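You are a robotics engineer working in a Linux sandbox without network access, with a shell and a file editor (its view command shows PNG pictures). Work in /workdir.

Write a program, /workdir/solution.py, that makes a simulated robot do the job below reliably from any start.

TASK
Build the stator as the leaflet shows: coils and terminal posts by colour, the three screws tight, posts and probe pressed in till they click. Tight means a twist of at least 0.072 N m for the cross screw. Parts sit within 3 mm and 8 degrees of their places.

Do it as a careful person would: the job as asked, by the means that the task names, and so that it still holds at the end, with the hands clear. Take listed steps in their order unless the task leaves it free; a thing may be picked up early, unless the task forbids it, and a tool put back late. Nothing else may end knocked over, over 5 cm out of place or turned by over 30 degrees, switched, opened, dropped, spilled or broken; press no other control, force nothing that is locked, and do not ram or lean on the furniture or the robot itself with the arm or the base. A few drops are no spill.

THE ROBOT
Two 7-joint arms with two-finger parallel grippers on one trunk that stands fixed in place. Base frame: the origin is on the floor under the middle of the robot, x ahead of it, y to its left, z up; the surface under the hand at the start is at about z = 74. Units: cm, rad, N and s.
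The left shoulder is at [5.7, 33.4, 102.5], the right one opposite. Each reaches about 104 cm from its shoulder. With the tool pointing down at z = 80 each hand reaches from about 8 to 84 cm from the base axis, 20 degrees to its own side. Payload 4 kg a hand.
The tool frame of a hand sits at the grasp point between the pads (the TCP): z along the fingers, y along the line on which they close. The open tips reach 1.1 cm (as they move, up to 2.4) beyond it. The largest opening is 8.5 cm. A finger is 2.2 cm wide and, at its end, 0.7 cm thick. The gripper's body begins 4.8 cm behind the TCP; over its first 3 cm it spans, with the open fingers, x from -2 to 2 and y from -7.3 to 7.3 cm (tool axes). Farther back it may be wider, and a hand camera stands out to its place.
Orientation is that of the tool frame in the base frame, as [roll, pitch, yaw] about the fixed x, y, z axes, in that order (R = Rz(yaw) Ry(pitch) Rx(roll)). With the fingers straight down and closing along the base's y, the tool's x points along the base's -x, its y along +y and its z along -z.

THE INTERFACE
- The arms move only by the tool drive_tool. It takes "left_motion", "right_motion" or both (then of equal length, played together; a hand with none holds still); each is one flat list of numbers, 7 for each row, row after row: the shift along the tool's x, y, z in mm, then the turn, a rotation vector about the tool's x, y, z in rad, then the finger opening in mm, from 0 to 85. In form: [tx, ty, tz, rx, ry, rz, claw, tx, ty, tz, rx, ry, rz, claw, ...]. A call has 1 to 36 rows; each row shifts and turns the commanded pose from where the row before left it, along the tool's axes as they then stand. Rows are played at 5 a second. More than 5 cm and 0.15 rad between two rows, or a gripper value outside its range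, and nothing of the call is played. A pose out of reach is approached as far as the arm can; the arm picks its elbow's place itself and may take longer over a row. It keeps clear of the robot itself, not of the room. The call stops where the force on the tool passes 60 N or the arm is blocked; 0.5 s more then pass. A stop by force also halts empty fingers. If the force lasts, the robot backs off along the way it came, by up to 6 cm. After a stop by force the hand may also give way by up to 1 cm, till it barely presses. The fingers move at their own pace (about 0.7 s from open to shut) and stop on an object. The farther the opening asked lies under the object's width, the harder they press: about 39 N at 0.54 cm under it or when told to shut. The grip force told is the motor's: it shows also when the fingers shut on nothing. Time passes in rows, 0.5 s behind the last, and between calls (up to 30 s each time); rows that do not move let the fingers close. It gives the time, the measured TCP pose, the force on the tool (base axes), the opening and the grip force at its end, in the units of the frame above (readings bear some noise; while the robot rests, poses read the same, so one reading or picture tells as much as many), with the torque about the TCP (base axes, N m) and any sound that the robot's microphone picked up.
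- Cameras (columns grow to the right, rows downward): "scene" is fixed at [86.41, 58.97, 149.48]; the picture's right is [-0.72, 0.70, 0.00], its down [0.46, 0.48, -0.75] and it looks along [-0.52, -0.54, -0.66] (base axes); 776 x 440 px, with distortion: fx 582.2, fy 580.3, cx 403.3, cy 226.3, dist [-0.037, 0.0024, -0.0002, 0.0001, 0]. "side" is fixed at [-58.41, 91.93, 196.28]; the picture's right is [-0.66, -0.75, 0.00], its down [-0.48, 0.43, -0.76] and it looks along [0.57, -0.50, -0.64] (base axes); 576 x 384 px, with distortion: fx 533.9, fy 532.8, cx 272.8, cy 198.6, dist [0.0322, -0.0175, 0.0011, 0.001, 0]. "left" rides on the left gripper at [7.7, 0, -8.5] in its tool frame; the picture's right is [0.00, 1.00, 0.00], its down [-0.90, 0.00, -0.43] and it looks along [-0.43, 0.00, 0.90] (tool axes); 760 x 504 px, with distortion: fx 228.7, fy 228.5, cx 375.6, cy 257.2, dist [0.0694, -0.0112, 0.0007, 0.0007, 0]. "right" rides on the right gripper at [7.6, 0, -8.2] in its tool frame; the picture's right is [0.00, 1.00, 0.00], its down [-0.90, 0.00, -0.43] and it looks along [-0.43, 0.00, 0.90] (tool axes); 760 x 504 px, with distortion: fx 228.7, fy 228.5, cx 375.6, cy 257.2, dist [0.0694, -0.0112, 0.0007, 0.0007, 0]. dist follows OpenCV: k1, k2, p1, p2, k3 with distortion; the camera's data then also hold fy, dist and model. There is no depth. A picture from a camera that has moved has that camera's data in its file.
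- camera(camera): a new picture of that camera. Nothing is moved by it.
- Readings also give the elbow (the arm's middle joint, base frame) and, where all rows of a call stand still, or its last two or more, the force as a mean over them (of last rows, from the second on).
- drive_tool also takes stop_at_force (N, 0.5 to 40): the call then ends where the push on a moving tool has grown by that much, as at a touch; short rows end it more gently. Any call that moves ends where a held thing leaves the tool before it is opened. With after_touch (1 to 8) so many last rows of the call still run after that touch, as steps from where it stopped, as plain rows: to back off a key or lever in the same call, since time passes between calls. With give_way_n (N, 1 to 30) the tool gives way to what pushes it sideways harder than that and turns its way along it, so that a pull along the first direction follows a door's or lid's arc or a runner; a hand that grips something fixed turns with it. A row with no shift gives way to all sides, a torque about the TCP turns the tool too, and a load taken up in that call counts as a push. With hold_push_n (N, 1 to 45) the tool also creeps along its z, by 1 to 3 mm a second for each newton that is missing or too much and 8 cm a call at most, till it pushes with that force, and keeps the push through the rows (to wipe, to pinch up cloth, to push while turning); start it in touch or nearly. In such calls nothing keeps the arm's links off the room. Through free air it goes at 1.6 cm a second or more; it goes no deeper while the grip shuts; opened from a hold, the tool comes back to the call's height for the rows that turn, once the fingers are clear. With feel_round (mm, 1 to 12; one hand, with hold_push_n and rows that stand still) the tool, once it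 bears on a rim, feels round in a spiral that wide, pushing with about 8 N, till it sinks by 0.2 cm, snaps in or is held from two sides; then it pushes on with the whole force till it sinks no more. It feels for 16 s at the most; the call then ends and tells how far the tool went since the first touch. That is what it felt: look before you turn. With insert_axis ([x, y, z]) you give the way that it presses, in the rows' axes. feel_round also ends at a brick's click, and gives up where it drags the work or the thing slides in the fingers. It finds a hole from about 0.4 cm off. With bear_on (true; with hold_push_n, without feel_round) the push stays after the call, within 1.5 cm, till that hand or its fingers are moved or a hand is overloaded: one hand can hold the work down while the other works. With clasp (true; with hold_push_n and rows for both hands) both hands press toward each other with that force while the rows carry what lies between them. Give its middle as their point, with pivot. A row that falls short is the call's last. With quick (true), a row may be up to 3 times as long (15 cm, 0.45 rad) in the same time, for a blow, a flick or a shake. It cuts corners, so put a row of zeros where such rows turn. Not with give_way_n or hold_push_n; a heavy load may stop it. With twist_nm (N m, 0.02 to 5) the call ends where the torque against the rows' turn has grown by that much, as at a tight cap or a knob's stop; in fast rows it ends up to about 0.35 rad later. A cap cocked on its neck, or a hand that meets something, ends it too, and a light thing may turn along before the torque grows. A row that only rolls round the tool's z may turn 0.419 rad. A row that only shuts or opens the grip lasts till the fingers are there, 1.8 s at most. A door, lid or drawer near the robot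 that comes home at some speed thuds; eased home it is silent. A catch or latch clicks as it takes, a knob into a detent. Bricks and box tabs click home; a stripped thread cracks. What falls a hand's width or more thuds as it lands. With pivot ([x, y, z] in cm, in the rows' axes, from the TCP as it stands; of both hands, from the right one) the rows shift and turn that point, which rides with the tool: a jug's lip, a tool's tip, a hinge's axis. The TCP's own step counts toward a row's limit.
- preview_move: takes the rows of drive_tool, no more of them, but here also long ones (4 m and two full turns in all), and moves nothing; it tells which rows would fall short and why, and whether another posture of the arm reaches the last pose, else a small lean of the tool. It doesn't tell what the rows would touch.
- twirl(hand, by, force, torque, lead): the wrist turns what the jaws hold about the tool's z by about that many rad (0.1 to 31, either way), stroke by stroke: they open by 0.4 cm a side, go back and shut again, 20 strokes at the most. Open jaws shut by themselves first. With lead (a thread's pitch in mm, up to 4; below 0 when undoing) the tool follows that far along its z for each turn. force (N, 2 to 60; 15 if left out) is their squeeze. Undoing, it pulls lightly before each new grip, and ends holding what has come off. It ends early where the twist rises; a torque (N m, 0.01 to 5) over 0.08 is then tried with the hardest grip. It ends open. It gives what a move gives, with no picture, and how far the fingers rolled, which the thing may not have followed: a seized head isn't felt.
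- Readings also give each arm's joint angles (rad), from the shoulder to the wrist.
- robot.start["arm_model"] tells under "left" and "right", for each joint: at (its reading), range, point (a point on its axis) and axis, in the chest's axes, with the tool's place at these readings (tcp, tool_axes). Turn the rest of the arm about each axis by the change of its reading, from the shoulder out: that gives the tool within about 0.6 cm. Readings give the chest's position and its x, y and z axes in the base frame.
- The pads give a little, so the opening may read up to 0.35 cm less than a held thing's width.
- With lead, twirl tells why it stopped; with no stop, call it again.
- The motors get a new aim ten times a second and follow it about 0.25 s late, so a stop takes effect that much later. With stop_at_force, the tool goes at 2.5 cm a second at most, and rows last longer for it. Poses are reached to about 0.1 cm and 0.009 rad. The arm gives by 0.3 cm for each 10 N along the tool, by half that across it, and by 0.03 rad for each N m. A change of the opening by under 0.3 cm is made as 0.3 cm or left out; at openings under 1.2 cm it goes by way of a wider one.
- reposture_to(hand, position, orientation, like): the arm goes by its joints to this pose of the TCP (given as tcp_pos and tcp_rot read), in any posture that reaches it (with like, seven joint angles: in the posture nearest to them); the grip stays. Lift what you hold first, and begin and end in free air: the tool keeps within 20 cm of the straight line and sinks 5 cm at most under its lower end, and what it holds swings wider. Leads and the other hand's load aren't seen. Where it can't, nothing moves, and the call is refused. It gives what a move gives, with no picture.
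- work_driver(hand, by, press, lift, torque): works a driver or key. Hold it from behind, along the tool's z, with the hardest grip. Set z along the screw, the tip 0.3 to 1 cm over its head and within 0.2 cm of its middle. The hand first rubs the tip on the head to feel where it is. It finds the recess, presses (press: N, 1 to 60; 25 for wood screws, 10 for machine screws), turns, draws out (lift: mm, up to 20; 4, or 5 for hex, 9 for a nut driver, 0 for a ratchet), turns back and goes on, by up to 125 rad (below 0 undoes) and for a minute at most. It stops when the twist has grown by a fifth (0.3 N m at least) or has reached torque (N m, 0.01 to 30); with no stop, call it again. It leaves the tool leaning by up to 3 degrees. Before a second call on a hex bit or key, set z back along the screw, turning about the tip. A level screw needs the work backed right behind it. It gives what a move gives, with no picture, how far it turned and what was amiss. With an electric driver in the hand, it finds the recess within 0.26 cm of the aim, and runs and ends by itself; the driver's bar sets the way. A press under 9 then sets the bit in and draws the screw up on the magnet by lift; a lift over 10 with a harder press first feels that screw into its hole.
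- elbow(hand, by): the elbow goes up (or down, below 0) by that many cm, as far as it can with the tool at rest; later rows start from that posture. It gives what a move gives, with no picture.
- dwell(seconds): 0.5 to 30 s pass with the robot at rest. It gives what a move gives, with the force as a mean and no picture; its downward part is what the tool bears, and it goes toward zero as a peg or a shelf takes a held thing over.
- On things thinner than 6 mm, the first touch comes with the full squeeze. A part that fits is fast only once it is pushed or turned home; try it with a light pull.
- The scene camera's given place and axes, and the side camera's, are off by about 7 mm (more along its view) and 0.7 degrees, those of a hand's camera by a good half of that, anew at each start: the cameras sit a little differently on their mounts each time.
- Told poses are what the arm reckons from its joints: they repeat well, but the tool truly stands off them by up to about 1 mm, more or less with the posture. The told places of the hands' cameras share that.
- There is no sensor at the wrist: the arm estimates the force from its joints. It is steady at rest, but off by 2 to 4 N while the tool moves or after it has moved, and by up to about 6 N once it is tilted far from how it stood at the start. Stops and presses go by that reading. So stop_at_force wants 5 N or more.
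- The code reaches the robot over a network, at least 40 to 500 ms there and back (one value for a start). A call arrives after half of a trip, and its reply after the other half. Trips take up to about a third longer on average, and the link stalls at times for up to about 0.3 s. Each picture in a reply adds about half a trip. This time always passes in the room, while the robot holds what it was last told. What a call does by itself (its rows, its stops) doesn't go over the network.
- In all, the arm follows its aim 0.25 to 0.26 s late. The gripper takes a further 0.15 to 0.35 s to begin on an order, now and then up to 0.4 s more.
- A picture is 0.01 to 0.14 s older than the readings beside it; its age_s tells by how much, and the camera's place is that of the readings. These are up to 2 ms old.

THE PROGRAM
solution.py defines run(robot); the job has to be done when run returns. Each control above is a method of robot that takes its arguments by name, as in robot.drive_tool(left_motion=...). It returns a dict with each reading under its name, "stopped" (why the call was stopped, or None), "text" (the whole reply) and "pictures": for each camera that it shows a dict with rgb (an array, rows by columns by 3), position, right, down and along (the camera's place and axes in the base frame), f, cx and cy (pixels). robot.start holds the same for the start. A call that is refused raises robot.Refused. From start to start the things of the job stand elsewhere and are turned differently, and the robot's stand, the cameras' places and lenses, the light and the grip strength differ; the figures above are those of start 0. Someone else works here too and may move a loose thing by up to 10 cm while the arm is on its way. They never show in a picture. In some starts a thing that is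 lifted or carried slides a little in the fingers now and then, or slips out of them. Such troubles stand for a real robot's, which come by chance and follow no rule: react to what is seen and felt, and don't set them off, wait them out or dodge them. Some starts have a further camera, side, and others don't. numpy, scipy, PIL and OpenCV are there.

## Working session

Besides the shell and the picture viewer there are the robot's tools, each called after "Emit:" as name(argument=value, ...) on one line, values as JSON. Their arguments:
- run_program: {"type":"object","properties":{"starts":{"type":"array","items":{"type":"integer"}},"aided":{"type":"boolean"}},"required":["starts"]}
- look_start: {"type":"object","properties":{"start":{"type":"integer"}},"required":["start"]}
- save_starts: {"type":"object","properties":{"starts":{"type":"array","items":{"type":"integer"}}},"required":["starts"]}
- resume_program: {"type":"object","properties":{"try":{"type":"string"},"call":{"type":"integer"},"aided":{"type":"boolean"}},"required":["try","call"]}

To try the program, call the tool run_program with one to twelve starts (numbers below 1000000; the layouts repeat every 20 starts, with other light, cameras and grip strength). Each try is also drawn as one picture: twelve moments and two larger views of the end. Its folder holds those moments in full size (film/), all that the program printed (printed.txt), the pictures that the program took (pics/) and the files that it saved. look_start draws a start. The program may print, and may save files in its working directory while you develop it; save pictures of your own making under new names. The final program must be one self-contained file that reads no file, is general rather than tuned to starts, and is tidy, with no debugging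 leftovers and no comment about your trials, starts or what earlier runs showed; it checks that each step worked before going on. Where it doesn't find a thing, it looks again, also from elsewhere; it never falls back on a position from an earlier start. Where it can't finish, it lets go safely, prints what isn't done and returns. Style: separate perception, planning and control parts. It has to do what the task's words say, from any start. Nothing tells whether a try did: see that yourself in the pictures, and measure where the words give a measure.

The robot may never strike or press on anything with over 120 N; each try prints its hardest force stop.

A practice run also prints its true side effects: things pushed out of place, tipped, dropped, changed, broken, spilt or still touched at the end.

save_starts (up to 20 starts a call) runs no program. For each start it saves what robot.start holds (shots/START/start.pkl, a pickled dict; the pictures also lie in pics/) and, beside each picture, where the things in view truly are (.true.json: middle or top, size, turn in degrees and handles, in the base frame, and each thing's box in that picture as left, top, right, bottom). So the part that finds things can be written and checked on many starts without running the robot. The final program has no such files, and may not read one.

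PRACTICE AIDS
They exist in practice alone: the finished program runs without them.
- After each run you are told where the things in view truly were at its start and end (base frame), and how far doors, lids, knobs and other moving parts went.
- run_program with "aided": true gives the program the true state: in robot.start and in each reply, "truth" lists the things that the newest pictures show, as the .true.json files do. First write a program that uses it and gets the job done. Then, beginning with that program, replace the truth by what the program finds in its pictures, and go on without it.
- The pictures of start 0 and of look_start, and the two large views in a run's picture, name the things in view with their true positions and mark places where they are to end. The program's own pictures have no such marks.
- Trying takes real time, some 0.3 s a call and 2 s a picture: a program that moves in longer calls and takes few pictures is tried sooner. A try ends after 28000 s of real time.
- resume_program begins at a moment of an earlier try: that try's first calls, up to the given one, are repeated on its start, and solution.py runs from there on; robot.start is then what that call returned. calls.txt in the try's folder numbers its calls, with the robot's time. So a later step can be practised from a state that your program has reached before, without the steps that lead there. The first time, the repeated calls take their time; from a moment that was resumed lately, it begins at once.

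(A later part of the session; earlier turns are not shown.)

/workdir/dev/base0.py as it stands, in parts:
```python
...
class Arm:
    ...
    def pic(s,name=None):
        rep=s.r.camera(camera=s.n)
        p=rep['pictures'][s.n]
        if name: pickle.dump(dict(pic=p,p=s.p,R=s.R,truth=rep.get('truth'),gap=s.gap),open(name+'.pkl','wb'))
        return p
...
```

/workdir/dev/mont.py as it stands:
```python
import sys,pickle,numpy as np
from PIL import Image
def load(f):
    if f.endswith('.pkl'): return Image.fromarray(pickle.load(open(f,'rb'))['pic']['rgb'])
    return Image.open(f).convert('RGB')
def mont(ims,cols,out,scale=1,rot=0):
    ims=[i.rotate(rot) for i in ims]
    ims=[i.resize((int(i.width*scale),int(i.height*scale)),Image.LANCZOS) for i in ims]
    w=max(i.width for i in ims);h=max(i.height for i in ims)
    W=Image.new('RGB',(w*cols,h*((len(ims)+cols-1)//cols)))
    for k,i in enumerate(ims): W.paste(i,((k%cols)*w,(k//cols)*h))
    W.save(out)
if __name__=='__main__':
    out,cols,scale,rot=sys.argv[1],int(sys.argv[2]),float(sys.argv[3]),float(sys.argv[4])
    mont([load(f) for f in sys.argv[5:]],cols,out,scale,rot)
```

Emit:
run_program(starts=[0], aided=true)

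```text
start 0: the program ran to its end; ended at 118 s after 85 calls; force stops 0; side effects: none; picture: runs/006_start0/film.png
truly, at the start (base frame, cm): stator housing middle [41.1, 1.2, 77.3], turned -26.0 degrees; red stator coil middle [33.6, 17.3, 77.1], turned 15.0 degrees; yellow stator coil middle [57.7, 25.6, 77.1], turned -81.0 degrees; blue stator coil middle [33.5, 44.4, 77.1], turned 132.0 degrees; red stator coil middle [48.4, 30.8, 77.1], turned 9.0 degrees; yellow stator coil middle [42.5, 20.5, 77.1], turned -7.0 degrees; blue stator coil middle [33.8, 27.3, 77.1], turned 22.0 degrees; connection ring middle [32.1, -24.6, 74.9], turned -97.0 degrees; cross screw middle [39.9, -12.3, 74.3], turned 153.0 degrees; cross screw middle [61.2, -3.8, 74.3], turned -24.0 degrees; cross screw middle [59.2, -7.5, 74.4], turned 104.0 degrees; red terminal post middle [53.0, -31.6, 76.1], turned -90.0 degrees; yellow terminal post middle [53.0, -35.2, 76.1], turned -90.0 degrees; blue terminal post middle [56.1, -16.5, 74.7], turned 87.0 degrees; temperature probe middle [57.9, -25.8, 74.7], turned 16.0 degrees; leaflet middle [77.1, -10.8, 87.3], turned -82.0 degrees
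truly, at the end (base frame, cm): stator housing middle [41.1, 1.2, 77.3], turned -26.0 degrees; red stator coil middle [33.6, 17.3, 77.1], turned 15.0 degrees; yellow stator coil middle [57.7, 25.6, 77.1], turned -81.0 degrees; blue stator coil middle [33.5, 44.4, 77.1], turned 132.0 degrees; red stator coil middle [48.4, 30.8, 77.1], turned 9.0 degrees; yellow stator coil middle [42.5, 20.5, 77.1], turned -7.0 degrees; blue stator coil middle [33.8, 27.3, 77.1], turned 22.0 degrees; connection ring middle [32.1, -24.6, 74.9], turned -97.0 degrees; cross screw middle [39.9, -12.3, 74.3], turned 153.0 degrees; cross screw middle [61.2, -3.8, 74.3], turned -24.0 degrees; cross screw middle [59.2, -7.5, 74.4], turned 104.0 degrees; red terminal post middle [53.0, -31.6, 76.1], turned -90.0 degrees; yellow terminal post middle [53.0, -35.2, 76.1], turned -90.0 degrees; blue terminal post middle [56.1, -16.5, 74.7], turned 87.0 degrees; temperature probe middle [57.9, -25.8, 74.7], turned 16.0 degrees; leaflet middle [77.1, -10.8, 87.3], turned -82.0 degrees
 1.635  2.122] t 54.5
right go [ 58.7 -16.5  77.8] err [-0.06 -0.01  0.03] [-0.002 -0.006  0.002] q [-0.269  1.496 -1.62   1.428  1.508  1.627  1.979] t 56.4
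right go [ 57.67 -12.18  77.8 ] err [ 0.18 -0.42 -0.04] [ 0.002 -0.002  0.084] q [-0.169  1.606 -1.789  1.401  1.646  1.777  3.06 ] t 59.8
right go [ 56.99 -18.94  77.8 ] err [-0.08 -0.07  0.01] [ 0.004 -0.003  0.002] q [-0.325  1.562 -1.719  1.513  1.571  1.723  0.73 ] t 64.1
right go [61.8 -7.5 76.3] err [-0.02  0.04  0.  ] [ 0.002  0.002 -0.002] q [-0.026  1.569 -1.691  1.14   1.62   1.682  2.032] t 66.8
right go [60.77 -3.18 76.3 ] err [ 0.16 -0.52  0.01] [ 0.002 -0.002  0.15 ] q [ 0.047  1.555 -1.665  1.103  1.6    1.66   3.065] t 69.4
right go [ 60.77 -11.82  76.3 ] err [-0.01  0.05  0.04] [-0.004 -0.002  0.002] q [-0.138  1.564 -1.677  1.274  1.599  1.674  0.784] t 73.6
right go [ 45 -45  90] err [ 0.07  0.03 -0.13] [0.001 0.    0.002] q [-1.023  1.347 -1.904  1.833  1.26   1.824  2.251] t 77.2
85 8.53
60 5.98
40 4.01
28 2.79
20 2.01
14 1.39
9 0.85
0 0.0
left go [ 25  60 105] err [ 0.02 -0.07  0.  ] [-0.001 -0.     0.001] q [-1.897  0.88  -1.977  1.756  0.803  1.756  3.061] t 95.6
right go [ 45 -10  95] err [ 0.03 -0.19  0.07] [0.002 0.002 0.004] q [-0.199  1.04  -1.632  1.602  1.037  1.609  1.709] t 98.7
right go [45 20 92] err [-0.28  0.06  0.14] [-0.002  0.002 -0.006] q [ 0.648  1.213 -1.37   0.696  1.187  1.719  1.81 ] t 101.1
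right go [50.1 20.5 81.8] err [0.05 0.02 0.04] [-0.004  0.003 -0.006] q [ 0.646  1.375 -1.325  0.588  1.255  1.597  1.934] t 102.3
right go [43.1 20.5 81.8] err [ 0.06  0.15 -0.1 ] [ 0.004 -0.005  0.002] q [ 0.609  1.333 -1.333  0.892  1.243  1.543  1.672] t 104.3
right go [42.8  21.02 81.8 ] err [-0.   -0.02  0.  ] [-0.004 -0.005  0.004] q [ 0.606  1.361 -1.414  0.897  1.311  1.574  2.698] t 106.8
right go [42.2  21.02 81.8 ] err [ 0.32 -0.14  0.01] [-0.003 -0.001  0.664] q [ 0.614  1.484 -1.719  0.897  1.592  1.742  3.058] t 108.8
right go [41.91 20.6  81.8 ] err [0.62 0.29 0.04] [-1.000e-03 -1.000e-03  1.537e+00] q [ 0.614  1.482 -1.717  0.897  1.592  1.742  3.056] t 109.8
right go [42.5 28.1 81.8] err [ 0.14 -7.13  0.03] [-0.002 -0.     0.141] q [ 0.614  1.47  -1.688  0.89   1.564  1.724  3.061] t 110.8
right go [42.8  19.98 81.8 ] err [ 0.05  0.04 -0.08] [ 0.002 -0.    -0.006] q [ 0.585  1.456 -1.651  0.932  1.524  1.703  0.574] t 115.2
right go [45 10 95] err [-0.16 -0.1   0.03] [-0.004 -0.002 -0.002] q [ 0.351  1.182 -1.609  1.103  1.237  1.772  1.646] t 117.6
```

```bash
cd /workdir && python3 -c "
import sys; sys.path.insert(0,'dev')
from mont import *
R='runs/006_start0/'
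ims=[load(R+f'{k}.pkl').crop((180,0,580,400)) for k in ('h0','h1','h2','h5','r0','r1')]
mont(ims,3,'tmp/a.png',1.5)
ims=[load(R+f'{k}.pkl').crop(b) for k,b in (('c0',(296,70,456,230)),('c1',(296,200,456,360)),('c2',(296,200,456,360)),('c3',(296,200,456,360)),('c5',(296,190,456,350)),('c6',(296,200,456,360)))]
mont(ims,3,'tmp/b.png',3.5)
"; head -22 runs/006_start0/printed.txt | cut -c1-170
```

```text
left go [ 40  34 101] err [-0.01 -0.01  0.01] [-0.001 -0.     0.001] q [-0.897  0.257 -1.058  1.827  0.239  1.197  2.906] t 1.5
right go [48.7  1.2 83.8] err [-0.01 -0.01  0.03] [-0.002 -0.     0.002] q [ 0.436  0.81  -0.428  1.414  0.365  0.995  2.196] t 4.5
right go [41.7  1.2 83.8] err [-0.08  0.08 -0.05] [-0.002  0.002  0.002] q [ 0.506  0.712 -0.415  1.621  0.346  0.881  2.087] t 6.5
right go [42.4   3.45 83.8 ] err [ 0.03 -0.07 -0.01] [-0.002  0.    -0.003] q [ 0.386  0.824 -0.696  1.536  0.592  1.004  2.943] t 8.9
right go [39.8   3.45 83.8 ] err [ 0.94 -0.04 -0.08] [0.001 0.005 0.379] q [ 0.229  1.573 -1.932  1.573  1.574  1.937  3.058] t 11.3
right go [42.4  -1.05 83.8 ] err [ 0.06 -0.05  0.02] [ 0.002  0.002 -0.001] q [ 0.047  1.309 -1.595  1.639  1.306  1.574  0.405] t 16.1
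right go [41.    0.61 83.8 ] err [-0.09  0.06 -0.06] [-0.004 -0.002  0.   ] q [ 0.098  1.244 -1.511  1.641  1.251  1.496 -0.319] t 17.9
right go [45.7  1.2 89.8] err [0.   0.02 0.1 ] [-0.006 -0.002 -0.002] q [ 0.108  1.271 -1.684  1.424  1.288  1.717  1.573] t 21.5
right go [ 40 -24  90] err [ 0.01 -0.08  0.12] [-0.002 -0.002 -0.004] q [-0.555  1.255 -1.89   2.007  1.148  1.71   1.611] t 23.7
right go [ 38.7 -24.6  78.8] err [ 0.06 -0.04  0.04] [ 0.007  0.003 -0.001] q [-0.548  1.443 -1.686  2.171  1.396  1.599  1.511] t 25.7
right go [ 32.7 -24.6  78.8] err [-0.09 -0.02  0.03] [ 0.002 -0.005 -0.001] q [-0.52   1.41  -1.705  2.363  1.368  1.553  1.29 ] t 26.9
right go [ 32.99 -22.16  78.8 ] err [0.02 0.04 0.05] [-0.011 -0.002  0.002] q [-0.428  1.522 -1.792  2.316  1.375  1.691  2.454] t 29.5
right go [ 32.99 -27.04  78.8 ] err [ 0.05 -0.05  0.  ] [-0.005 -0.005  0.002] q [-0.627  1.302 -1.611  2.37   1.358  1.41   0.185] t 33.9
right go [ 30.8  -26.85  78.8 ] err [-0.02  0.   -0.01] [ 0.002 -0.002  0.   ] q [-0.613  1.201 -1.543  2.431  1.34   1.276 -0.73 ] t 36.1
right go [ 50 -24  86] err [-0.04 -0.01  0.03] [-0.004  0.002 -0.001] q [-0.506  1.346 -1.74   1.745  1.316  1.691  1.866] t 40.0
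right go [ 61.6 -28.   79.8] err [ 0.06 -0.02 -0.01] [0.002 0.002 0.002] q [-0.466  1.466 -1.635  1.375  1.48   1.656  2.224] t 41.6
right go [ 55.6 -28.   79.8] err [-0.05  0.14 -0.12] [0.002 0.    0.002] q [-0.541  1.459 -1.648  1.621  1.456  1.644  2.053] t 43.6
right go [ 56.57 -23.68  79.8 ] err [-0.11 -0.7   0.14] [ 0.004 -0.005  0.171] q [-0.449  1.538 -1.756  1.576  1.541  1.751  3.058] t 46.9
right go [ 55.89 -30.44  79.8 ] err [-0.11  0.06 -0.13] [-0.002 -0.002 -0.005] q [-0.595  1.436 -1.618  1.623  1.436  1.611  0.892] t 51.9
right go [ 62.7 -16.5  77.8] err [ 0.1   0.03 -0.03] [-0.001  0.009 -0.   ] q [-0.216  1.496 -1.607  1.232  1.506  1.635  2.122] t 54.5
right go [ 58.7 -16.5  77.8] err [-0.06 -0.01  0.03] [-0.002 -0.006  0.002] q [-0.269  1.496 -1.62   1.428  1.508  1.627  1.979] t 56.4
right go [ 57.67 -12.18  77.8 ] err [ 0.18 -0.42 -0.04] [ 0.002 -0.002  0.084] q [-0.169  1.606 -1.789  1.401  1.646  1.777  3.06 ] t 59.8
```

View /workdir/tmp/a.png

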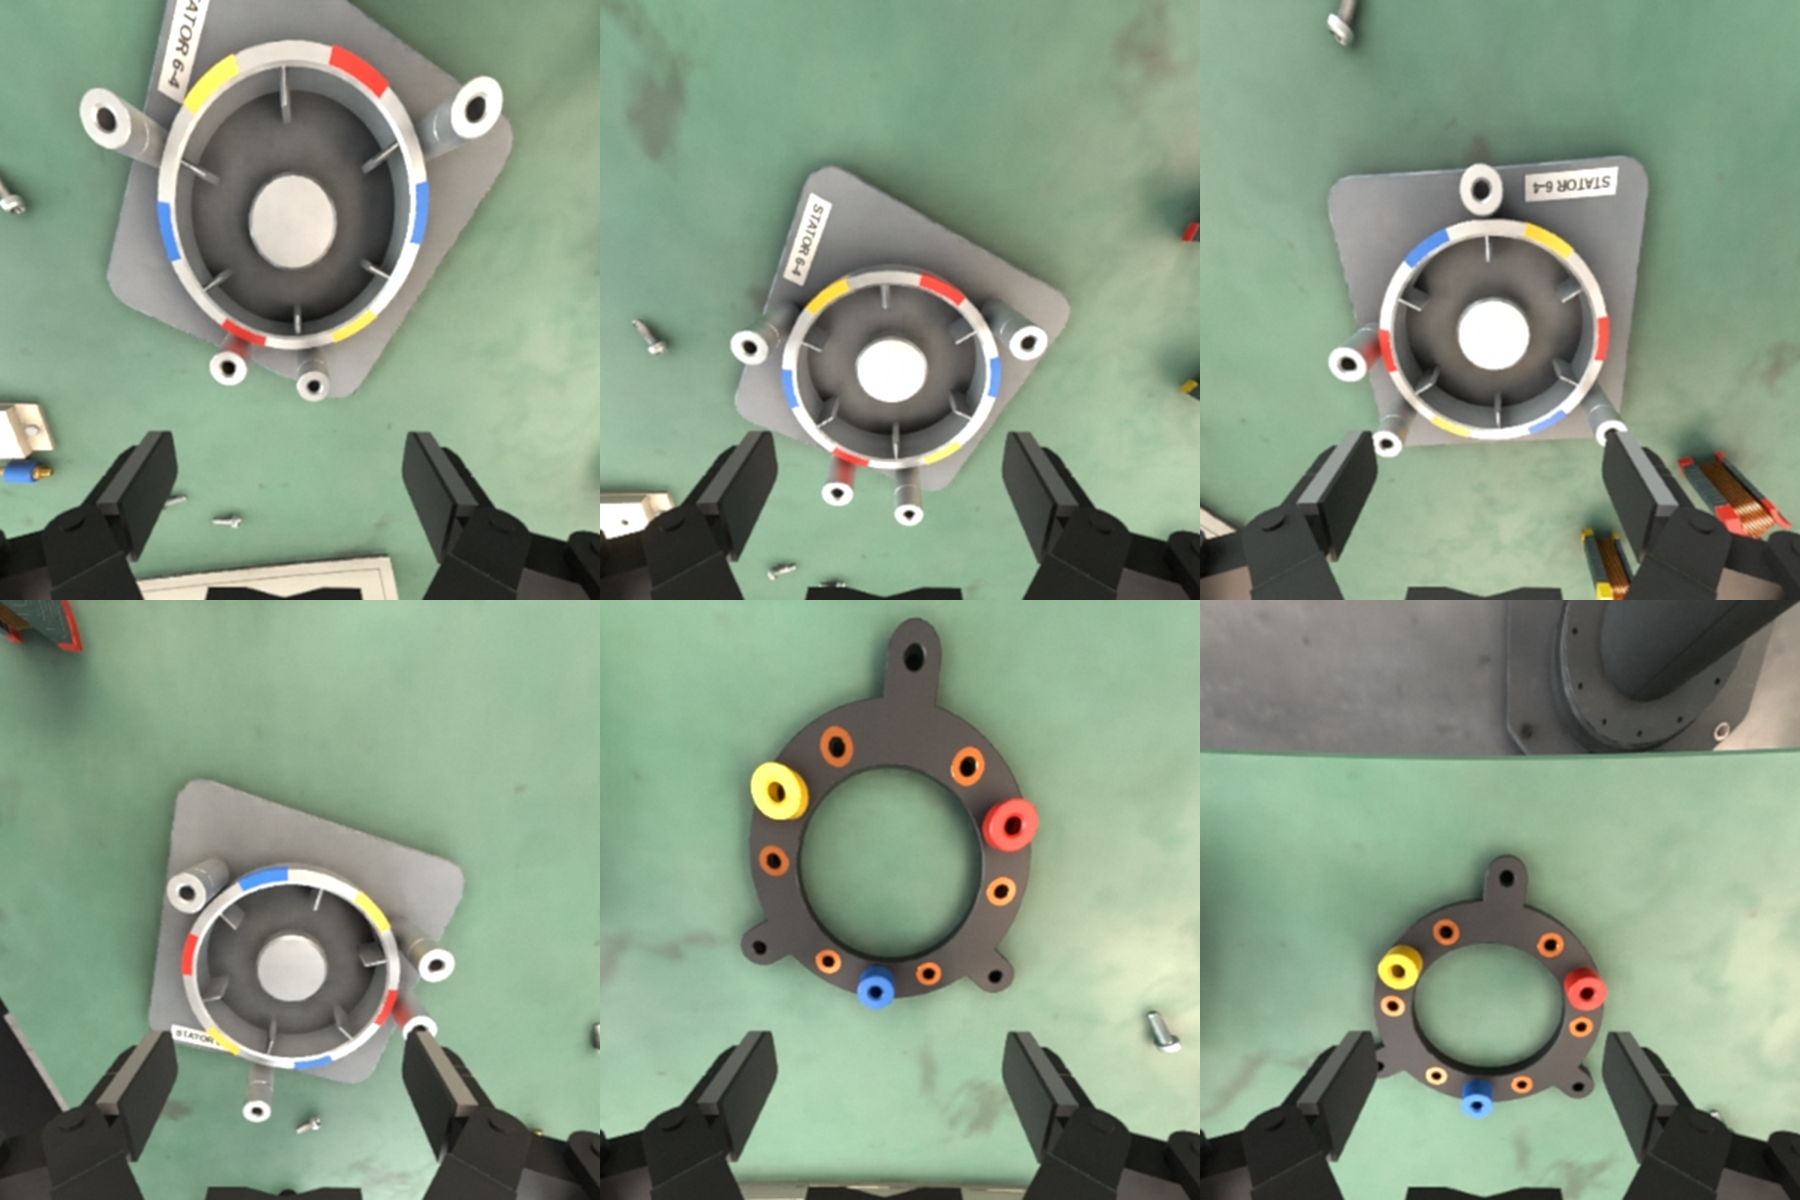

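View /workdir/tmp/b.png

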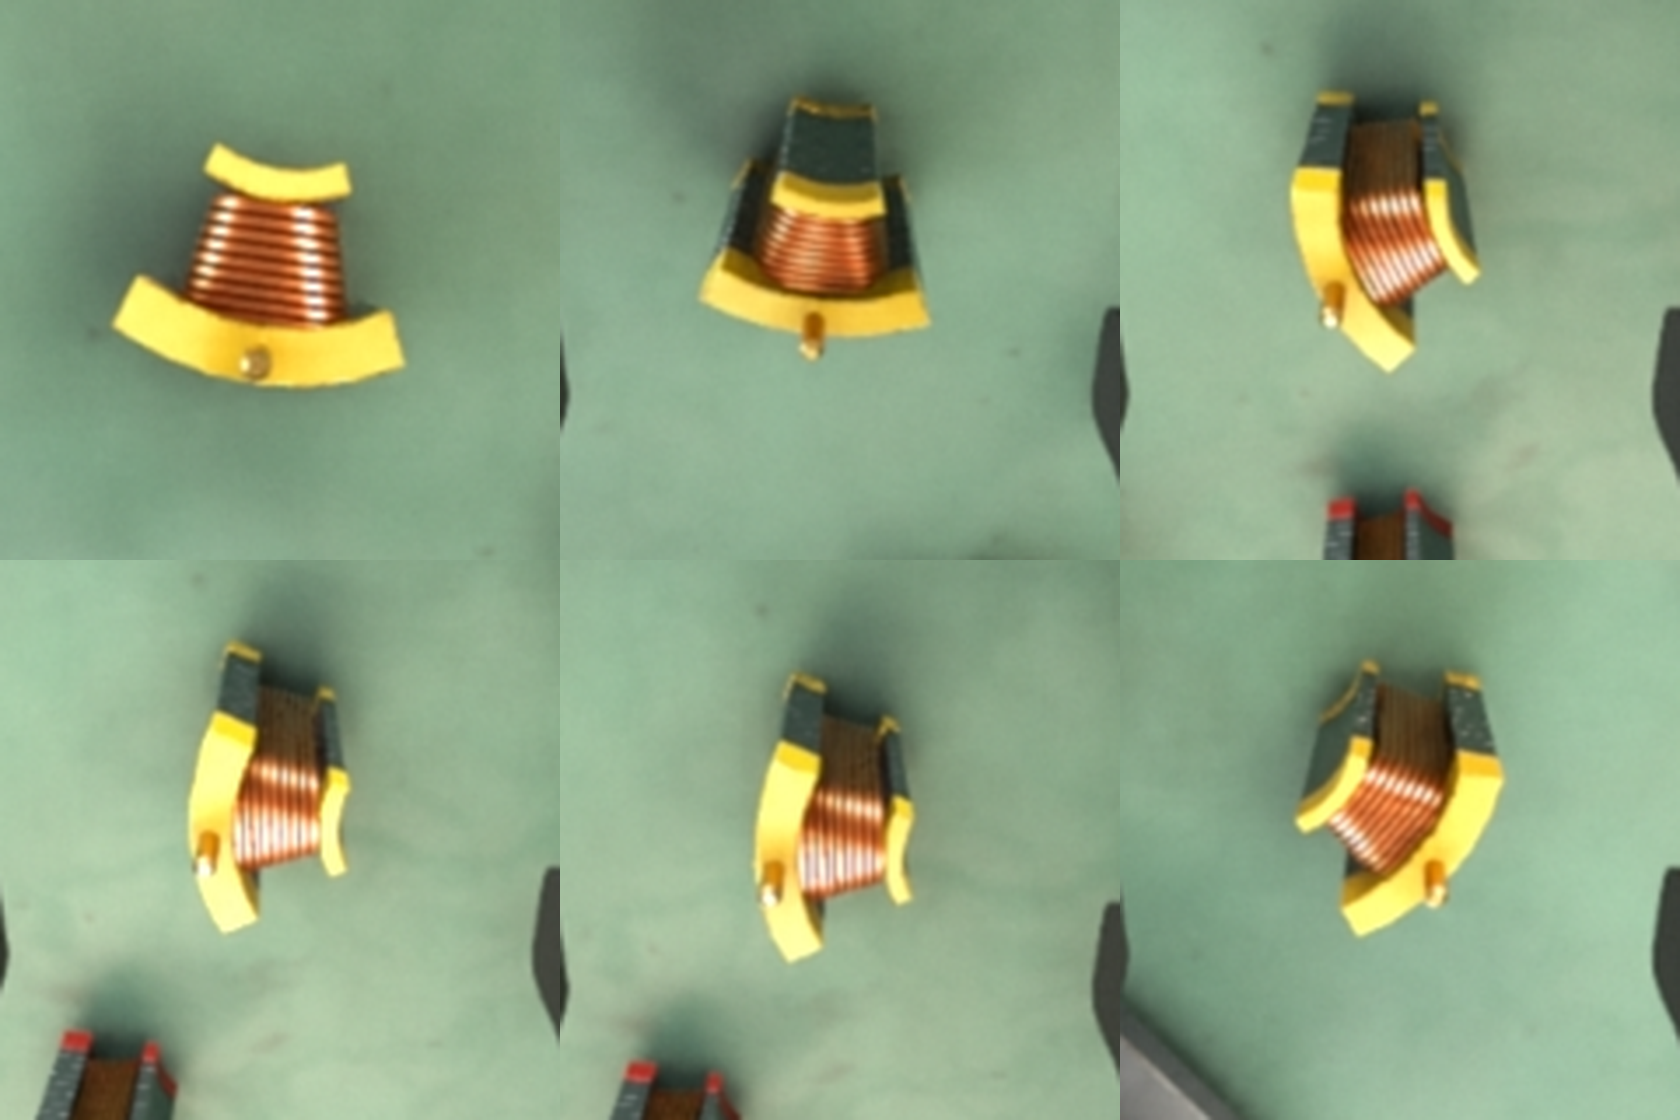

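```bash
cd /workdir && cat > dev/cam0.py <<'E'
import numpy as np, pickle, cv2
from scipy.spatial.transform import Rotation as Rot
def ld(f): return pickle.load(open(f,'rb'))
def proj(pic,P,dp=np.zeros(3),dr=np.zeros(3)):
    A=np.array([pic['right'],pic['down'],pic['along']]).T
    u,_,v=np.linalg.svd(A);A=u@v
    c=pic['position']+A@dp; A=A@Rot.from_rotvec(dr).as_matrix()
    Q=(np.atleast_2d(P)-c)@A
    x=Q[:,0]/Q[:,2];y=Q[:,1]/Q[:,2];r2=x*x+y*y;k1,k2,p1,p2,k3=pic['dist']
    g=1+k1*r2+k2*r2**2+k3*r2**3
    return np.c_[pic['f']*(x*g+2*p1*x*y+p2*(r2+2*x*x))+pic['cx'],pic['fy']*(y*g+p1*(r2+2*y*y)+2*p2*x*y)+pic['cy']]
E
python3 -c "
import sys; sys.path.insert(0,'dev')
from mont import *
from cam0 import *
R='runs/006_start0/'
ims=[]
for k,P in (('p0',[56.1,-16.5,74.7]),('p2',[56.1,-16.5,74.7]),('k0',[57.9,-25.8,74.7]),('k1',[53,-33.4,76.5]),('s0',[59.2,-7.5,74.4]),('s1',[59.2,-7.5,74.4]),('s2',[59.2,-7.5,74.4]),('p0',[53,-31.6,76.1])):
    u,v=proj(ld(R+k+'.pkl')['pic'],P)[0].astype(int)
    ims.append(load(R+k+'.pkl').crop((u-55,v-55,u+55,v+55)))
mont(ims,4,'tmp/a.png',3.6)
mont([load(R+f'g{g}.pkl').crop((226,230,526,430)) for g in (85,40,28,14,9,0)],3,'tmp/b.png',1.7)
"
```

```text
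(no output)
```

View /workdir/tmp/a.png

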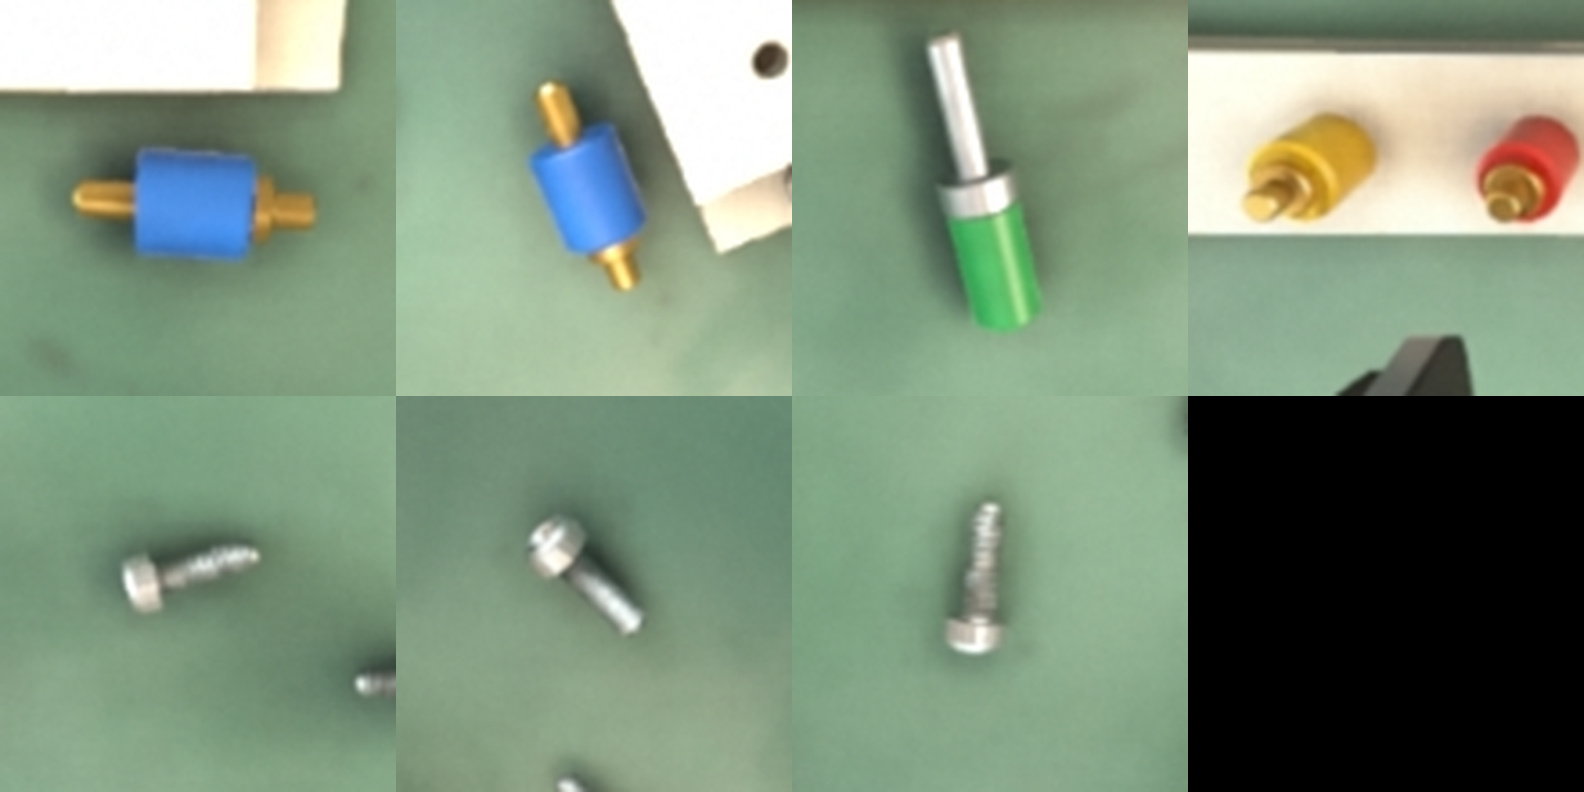

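View /workdir/tmp/b.png

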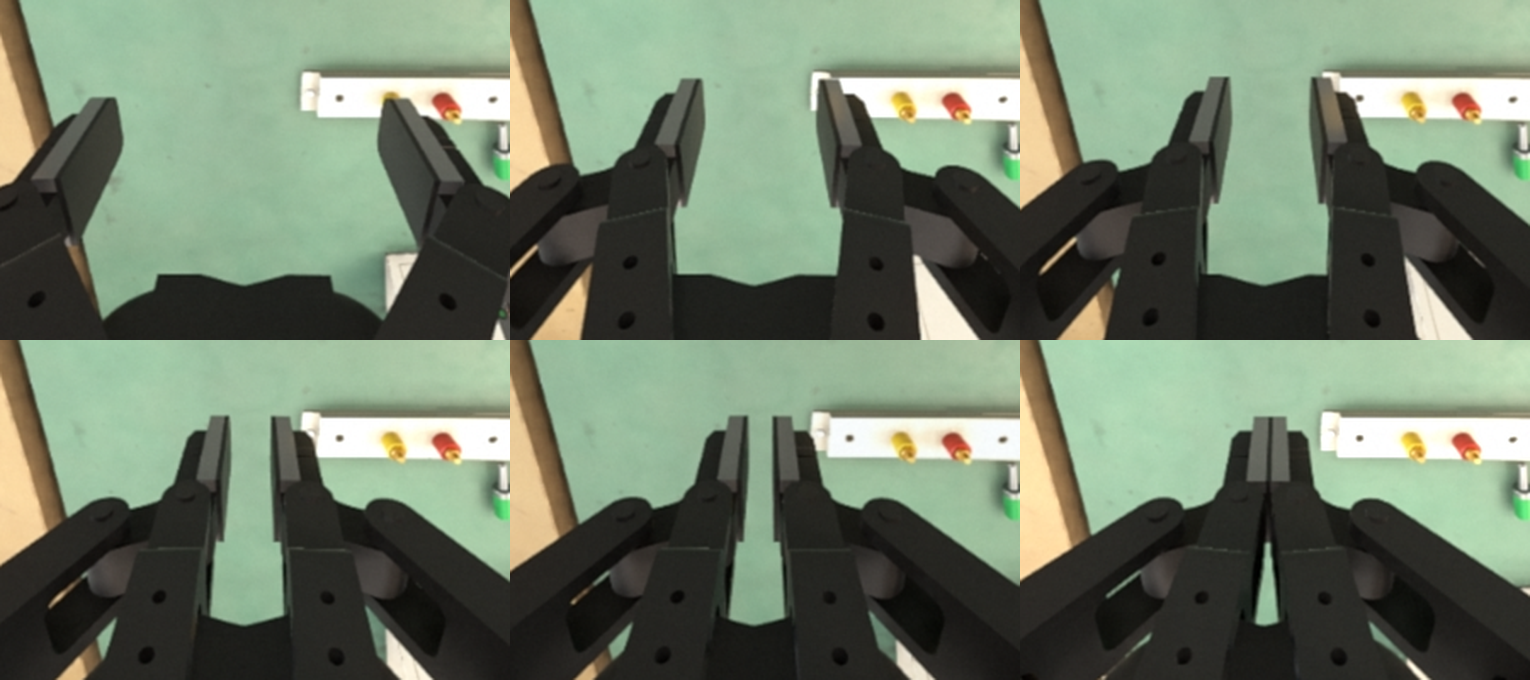

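```bash
cd /workdir && mkdir -p src && cat > dev/meas.py <<'E'
import sys; sys.path.insert(0,'dev')
from cam0 import *
from PIL import Image
rad=np.radians
def Rz(a): return Rot.from_euler('z',a).as_matrix()
def campos(pic,dp):
    A=np.array([pic['right'],pic['down'],pic['along']]).T
    return pic['position']+A@dp
def arc(c,r,n,a0=0,a1=360):
    a=rad(a0+(np.arange(n)+.5)/n*(a1-a0))
    return np.array(c)+r*np.c_[np.cos(a),np.sin(a),0*a], np.c_[-np.sin(a),np.cos(a),0*a]
def line(a,b,n):
    a=np.array(a,float);b=np.array(b,float);t=((np.arange(n)+.5)/n)[:,None]
    return a+t*(b-a), np.tile((b-a)/np.linalg.norm(b-a),(n,1))
def pol(r,a,z): return np.array([r*np.cos(rad(a)),r*np.sin(rad(a)),z])
def cat(L): return np.vstack([l[0] for l in L]),np.vstack([l[1] for l in L])
def edges(img,uv,n,reach):
    s=np.arange(-reach-1,reach+1.01,.5)
    g=(uv[:,None]+s[None,:,None]*n[:,None]).astype(np.float32)
    pr=cv2.remap(img,g[...,0],g[...,1],cv2.INTER_CUBIC)
    d=np.linalg.norm(pr[:,2:]-pr[:,:-2],axis=2); ss=s[1:-1]
    pk=(d[:,1:-1]>=d[:,:-2])&(d[:,1:-1]>=d[:,2:])
    k=np.argmax(d[:,1:-1]*pk*np.exp(-.5*(ss[1:-1]/reach)**2),1)+1;i=np.arange(len(k))
    a,b,c=d[i,k-1],d[i,k],d[i,k+1]
    return ss[k]+.5*np.clip(.5*(a-c)/np.minimum(a-2*b+c,-1e-6),-1,1), b*pk[i,k-1]
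def run(P,free,obs,reaches,verbose=True):
    """obs: list of (data, modelfn(P,data)->pts,tan)"""
    def pr(P,d,m,tan=False):
        X,T=m(P,d); dp=np.array([P['cx'],P['cy'],P['cz']]);dr=np.array([P['rx'],P['ry'],P['rz']])/10
        pic=dict(d['pic']); pic['f']=pic['f']*(1+P.get('fs',0)/10);pic['fy']=pic['fy']*(1+P.get('fs',0)/10);pic['cx']=pic['cx']+P.get('pu',0)*10;pic['cy']=pic['cy']+P.get('pv',0)*10
        pic['dist']=pic['dist']+np.array([P.get('k1',0)/10,0,0,0,0])
        uv=proj(pic,X,dp,dr)
        if not tan: return uv
        t=proj(pic,X+.01*T,dp,dr)-uv;t/=np.linalg.norm(t,axis=1)[:,None]
        return uv,np.c_[t[:,1],-t[:,0]]
    for reach in reaches:
        J=[];r=[];w=[]
        for d,m in obs:
            if 'img' not in d: d['img']=cv2.GaussianBlur(d['pic']['rgb'].astype(np.float32),(0,0),.5)
            uv,n=pr(P,d,m,True); off,st=edges(d['img'],uv,n,reach)
            J.append(np.array([((pr({**P,k:P[k]+1e-3},d,m)-uv)*n).sum(1)/1e-3 for k in free]).T);r.append(off);w.append(np.clip((st-6)/25,0,1))
        J=np.vstack(J);r=np.concatenate(r);w=np.concatenate(w);x=np.zeros(len(free))
        for _ in range(8):
            W=w/(1+((r-J@x)/(.2*reach))**2)
            H=J.T@(J*W[:,None])+np.eye(len(free))*1
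            x=np.linalg.solve(H,J.T@(W*r))
        for k,v in zip(free,x): P[k]+=v
    if verbose:
        print('med res',np.median(np.abs((r-J@x)[w>.5])),'n',(w>.5).sum(),len(w))
        print({k:round(float(P[k]),3) for k in free})
    return pr
def draw(pr,P,obs,out,cols=3,size=560):
    from mont import mont
    ims=[]
    for d,m in obs:
        uv=pr(P,d,m);lo=uv.min(0)-8;hi=uv.max(0)+8;s=size/max(hi-lo)
        M=np.array([[s,0,-lo[0]*s],[0,s,-lo[1]*s]])
        im=cv2.warpAffine(d['pic']['rgb'],M,(size,size),flags=cv2.INTER_CUBIC)
        for p in (uv-lo)*s: cv2.circle(im,(int(p[0]*16),int(p[1]*16)),18,(255,0,255),-1,cv2.LINE_AA,4)
        ims.append(Image.fromarray(im))
    mont(ims,cols,out)
def place(L,x,y,z,yaw):
    X,T=cat(L);R=Rz(rad(yaw));return X@R.T+[x,y,z],T@R.T
def housing(P,d):
    L=[arc([0,0,P['rimz']],P['rimo'],60),arc([0,0,P['rimz']],P['rimi'],60),arc([0,0,P['bz']],P['br'],30)]
    for a in (30,150,270): L+=[arc(pol(P['pr'],a,P['pz']),P['po'],20),arc(pol(P['pr'],a,P['pz']),P['pi'],10)]
    L+=[arc(pol(P['qr'],0,P['qz']),P['qo'],20),arc(pol(P['qr'],0,P['qz']),P['qi'],10)]
    for a in range(0,360,60):
        for s in (-1,1): L.append(line(pol(P['rimi'],a+s*P['ma']*10,P['rimz']),pol(P['rimo'],a+s*P['ma']*10,P['rimz']),3))
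    h=P['half']
    for a in range(0,360,90):
        X,T=line([h,-5.5,P['basez']],[h,5.5,P['basez']],12); L.append((X@Rz(rad(a)).T,T@Rz(rad(a)).T))
    return place(L,P['hx'],P['hy'],74,P['hyaw']*10)
def ring(P,d):
    z=P['t'];L=[arc([0,0,z],P['ri'],50)]
    for a in (30,150,270): L+=[arc([0,0,z],P['ro'],8,a+14,a+44),arc([0,0,z],P['ro'],8,a+76,a+106),arc(pol(P['er'],a,z),P['eo'],12,a-85,a+85),arc(pol(P['er'],a,z),P['ei'],10),arc(pol(P['sr'],a+60,P['sz']),P['so'],20),arc(pol(P['sr'],a+60,P['sz']),P['si'],10)]
    for a in range(0,360,60): L+=[arc(pol(P['yr'],a,P['yz']),P['yo'],16),arc(pol(P['yr'],a,P['yz']),P['yi'],10)]
    return place(L,P['gx'],P['gy'],74,P['gyaw']*10)
def coil(P,d):
    L=[]
    for k in 'os':
        ri,ro,a,z=P[k+'_i'],P[k+'_o'],P[k+'_a']*10,P[k+'_z']
        L+=[arc([0,0,z],ri,14,-a,a),arc([0,0,z],ro,14,-a,a)]+[line(pol(ri,s*a,z),pol(ro,s*a,z),4) for s in (-1,1)]
    return place(L,P['kx'],P['ky'],74,P['kyaw']*10)
if __name__=='__main__':
    R='runs/006_start0/'
    H=[(ld(R+f'h{k}.pkl'),housing) for k in range(7)]+[(ld('runs/004_start0/h0.pkl'),housing)]
    G=[(ld(R+f'r{k}.pkl'),ring) for k in range(5)]+[(ld('runs/004_start0/r0.pkl'),ring)]
    from scipy.optimize import least_squares
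    # hand-picked points (montage coords) for a first guess
    def mp(k,u,v): return [(u-600*(k%3))/1.5+180,(v-600*(k//3))/1.5]
    pts={'boss':[(0,292,221),(1,892,370),(2,1494,334),(3,292,968)],'p270':[(0,105,117),(1,750,346),(2,1481,189),(3,257,1110)],'p150':[(0,477,106),(1,1028,342),(3,186,892)],'p30':[(0,312,386),(1,908,514),(2,1385,443),(3,436,964)],'q':[(0,228,368),(1,837,493),(2,1347,363)],
     'blue1':[(0,169,231),(1,790,389),(2,1427,248)],'blue2':[(0,420,213),(1,993,378),(2,1548,420),(3,265,878)],
     'sy':[(4,778,791),(5,1398,970)],'sr':[(4,1013,824),(5,1587,992)],'sb':[(4,875,991),(5,1477,1105)],'e':[(4,913,656),(5,1506,877)],'y':[(4,836,746),(5,1446,932)]}
    D=[H[0][0],H[1][0],H[2][0],H[5][0],G[0][0],G[1][0]]
    def f(x):
        return np.concatenate([proj(D[k]['pic'],x[6+3*i:9+3*i],x[:3],x[3:6])[0]-mp(k,u,v) for i,n in enumerate(pts) for k,u,v in pts[n]]+[x[:3]/.5,x[3:6]/.01,[(x[11]-80.5)*20]])
    x=least_squares(f,np.r_[np.zeros(6),np.tile([41,1,78],7),np.tile([32,-24,75],5)]).x
    print(x[:6].round(3)); 
    for i,n in enumerate(pts): print(n,x[6+3*i:9+3*i].round(2), np.linalg.norm(x[6+3*i:8+3*i]-(x[6:8] if i<7 else x[27:36].reshape(3,3).mean(0)[:2])).round(2))
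    print(x[27:36].reshape(3,3).mean(0))
E
python3 dev/meas.py
```

```text
[ 0.192  0.42  -1.133 -0.    -0.003 -0.004]
boss [41.04  1.31 76.35] 0.0
p270 [38.39 -4.15 80.49] 6.07
p150 [38.16  6.6  80.55] 6.03
p30 [47.09  2.17 80.48] 6.11
q [46.74 -1.51 79.42] 6.36
blue1 [41.4  -3.66 77.99] 4.98
blue2 [40.76  6.28 78.  ] 4.98
sy [ 30.31 -28.22  75.71] 4.38
sr [ 31.22 -20.65  75.8 ] 4.4
sb [ 37.27 -25.25  75.88] 4.37
e [ 26.88 -23.99  74.7 ] 6.09
y [ 29.   -26.39  74.84] 4.27
[ 32.93026098 -24.70574043  75.79780924]
```

```bash
cd /workdir && cat > dev/meas2.py <<'E'
from meas import *
R='runs/006_start0/'
H=[(ld(R+f'h{k}.pkl'),housing) for k in range(7)]+[(ld('runs/004_start0/h0.pkl'),housing)]
G=[(ld(R+f'r{k}.pkl'),ring) for k in range(5)]+[(ld('runs/004_start0/r0.pkl'),ring)]
C=[(ld(R+f'c{k}.pkl'),coil) for k in (0,1,2,3,5,6)]
P=dict(cx=.19,cy=.42,cz=-1.13,rx=0,ry=-.03,rz=-.04,hx=41.1,hy=1.3,hyaw=-2.6,rimz=4,rimo=5.2,rimi=4.75,bz=2.35,br=1.9,pr=6.05,pz=6.5,po=.7,pi=.25,qr=6.35,qz=5.4,qo=.75,qi=.3,ma=1.1,half=7.3,basez=1.0,
 gx=32.93,gy=-24.7,gyaw=-9.7,t=.8,ri=3.2,ro=5.0,er=6.05,eo=.7,ei=.27,sr=4.38,sz=1.85,so=.75,si=.27,yr=4.3,yz=.82,yo=.5,yi=.25,
 kx=39.2,ky=20.9,kyaw=-.7,o_i=4.0,o_o=4.7,o_a=2.6,o_z=5.3,s_i=2.1,s_o=2.4,s_a=2.2,s_z=5.3,fs=0,pu=0,pv=0,k1=0)
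cam='cx cy cz rx ry rz hx hy hyaw gx gy gyaw'.split()
run(P,cam,H+G,[6,4,3])
geo='rimz rimo rimi bz br pr pz po pi qr qz qo qi ma half basez t ri ro er eo ei sr sz so si yr yz yo yi'.split()
pr=run(P,cam+geo,H+G,[4,3,2,2,1.5,1.5])
draw(pr,P,[H[0],H[2],H[5],G[0],G[2],G[4]],'tmp/a.png')
P2=dict(P);run(P2,cam+geo+['fs','pu','pv','k1'],H+G,[1.5,1.5])
run(P,['kx','ky','kyaw'],C,[6,4,3])
run(P,'kx ky kyaw o_i o_o o_a o_z s_i s_o s_a s_z'.split(),C,[3,2,2,1.5,1.5])
draw(pr,P,C,'tmp/b.png',size=400)
pickle.dump(P,open('tmp/P.pkl','wb'))
E
python3 dev/meas2.py
```

```text
med res 0.6635115710449871 n 4666 5292
{'cx': 0.199, 'cy': 0.389, 'cz': -1.105, 'rx': 0.002, 'ry': -0.025, 'rz': -0.04, 'hx': 41.046, 'hy': 1.285, 'hyaw': -2.617, 'gx': 32.931, 'gy': -24.711, 'gyaw': -9.704}
med res 0.28658702838587513 n 4507 5292
{'cx': 0.184, 'cy': 0.541, 'cz': -1.499, 'rx': 0.002, 'ry': -0.016, 'rz': -0.044, 'hx': 41.052, 'hy': 1.276, 'hyaw': -2.621, 'gx': 32.931, 'gy': -24.71, 'gyaw': -9.696, 'rimz': 4.2, 'rimo': 5.317, 'rimi': 4.662, 'bz': 2.893, 'br': 1.798, 'pr': 6.096, 'pz': 6.814, 'po': 0.702, 'pi': 0.254, 'qr': 6.309, 'qz': 5.773, 'qo': 0.797, 'qi': 0.304, 'ma': 1.187, 'half': 7.288, 'basez': 1.562, 't': 1.052, 'ri': 3.523, 'ro': 5.231, 'er': 6.132, 'eo': 0.807, 'ei': 0.285, 'sr': 4.416, 'sz': 2.189, 'so': 0.76, 'si': 0.267, 'yr': 4.316, 'yz': 1.147, 'yo': 0.526, 'yi': 0.256}
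med res 0.277952126980072 n 4499 5292
{'cx': 0.18, 'cy': 0.566, 'cz': -1.571, 'rx': -0.023, 'ry': -0.04, 'rz': -0.042, 'hx': 41.052, 'hy': 1.276, 'hyaw': -2.623, 'gx': 32.931, 'gy': -24.71, 'gyaw': -9.698, 'rimz': 4.265, 'rimo': 5.312, 'rimi': 4.658, 'bz': 2.954, 'br': 1.797, 'pr': 6.095, 'pz': 6.883, 'po': 0.701, 'pi': 0.255, 'qr': 6.308, 'qz': 5.832, 'qo': 0.798, 'qi': 0.302, 'ma': 1.188, 'half': 7.28, 'basez': 1.638, 't': 1.114, 'ri': 3.52, 'ro': 5.229, 'er': 6.133, 'eo': 0.807, 'ei': 0.285, 'sr': 4.415, 'sz': 2.251, 'so': 0.759, 'si': 0.268, 'yr': 4.314, 'yz': 1.208, 'yo': 0.526, 'yi': 0.257, 'fs': 0.018, 'pu': -0.068, 'pv': 0.056, 'k1': -0.036}
med res 0.5846324020580723 n 429 432
{'kx': 39.228, 'ky': 20.873, 'kyaw': -0.64}
med res 0.2627266162244693 n 427 432
{'kx': 39.284, 'ky': 20.855, 'kyaw': -0.697, 'o_i': 3.887, 'o_o': 4.64, 'o_a': 2.663, 'o_z': 5.495, 's_i': 2.035, 's_o': 2.356, 's_a': 2.459, 's_z': 5.277}
```

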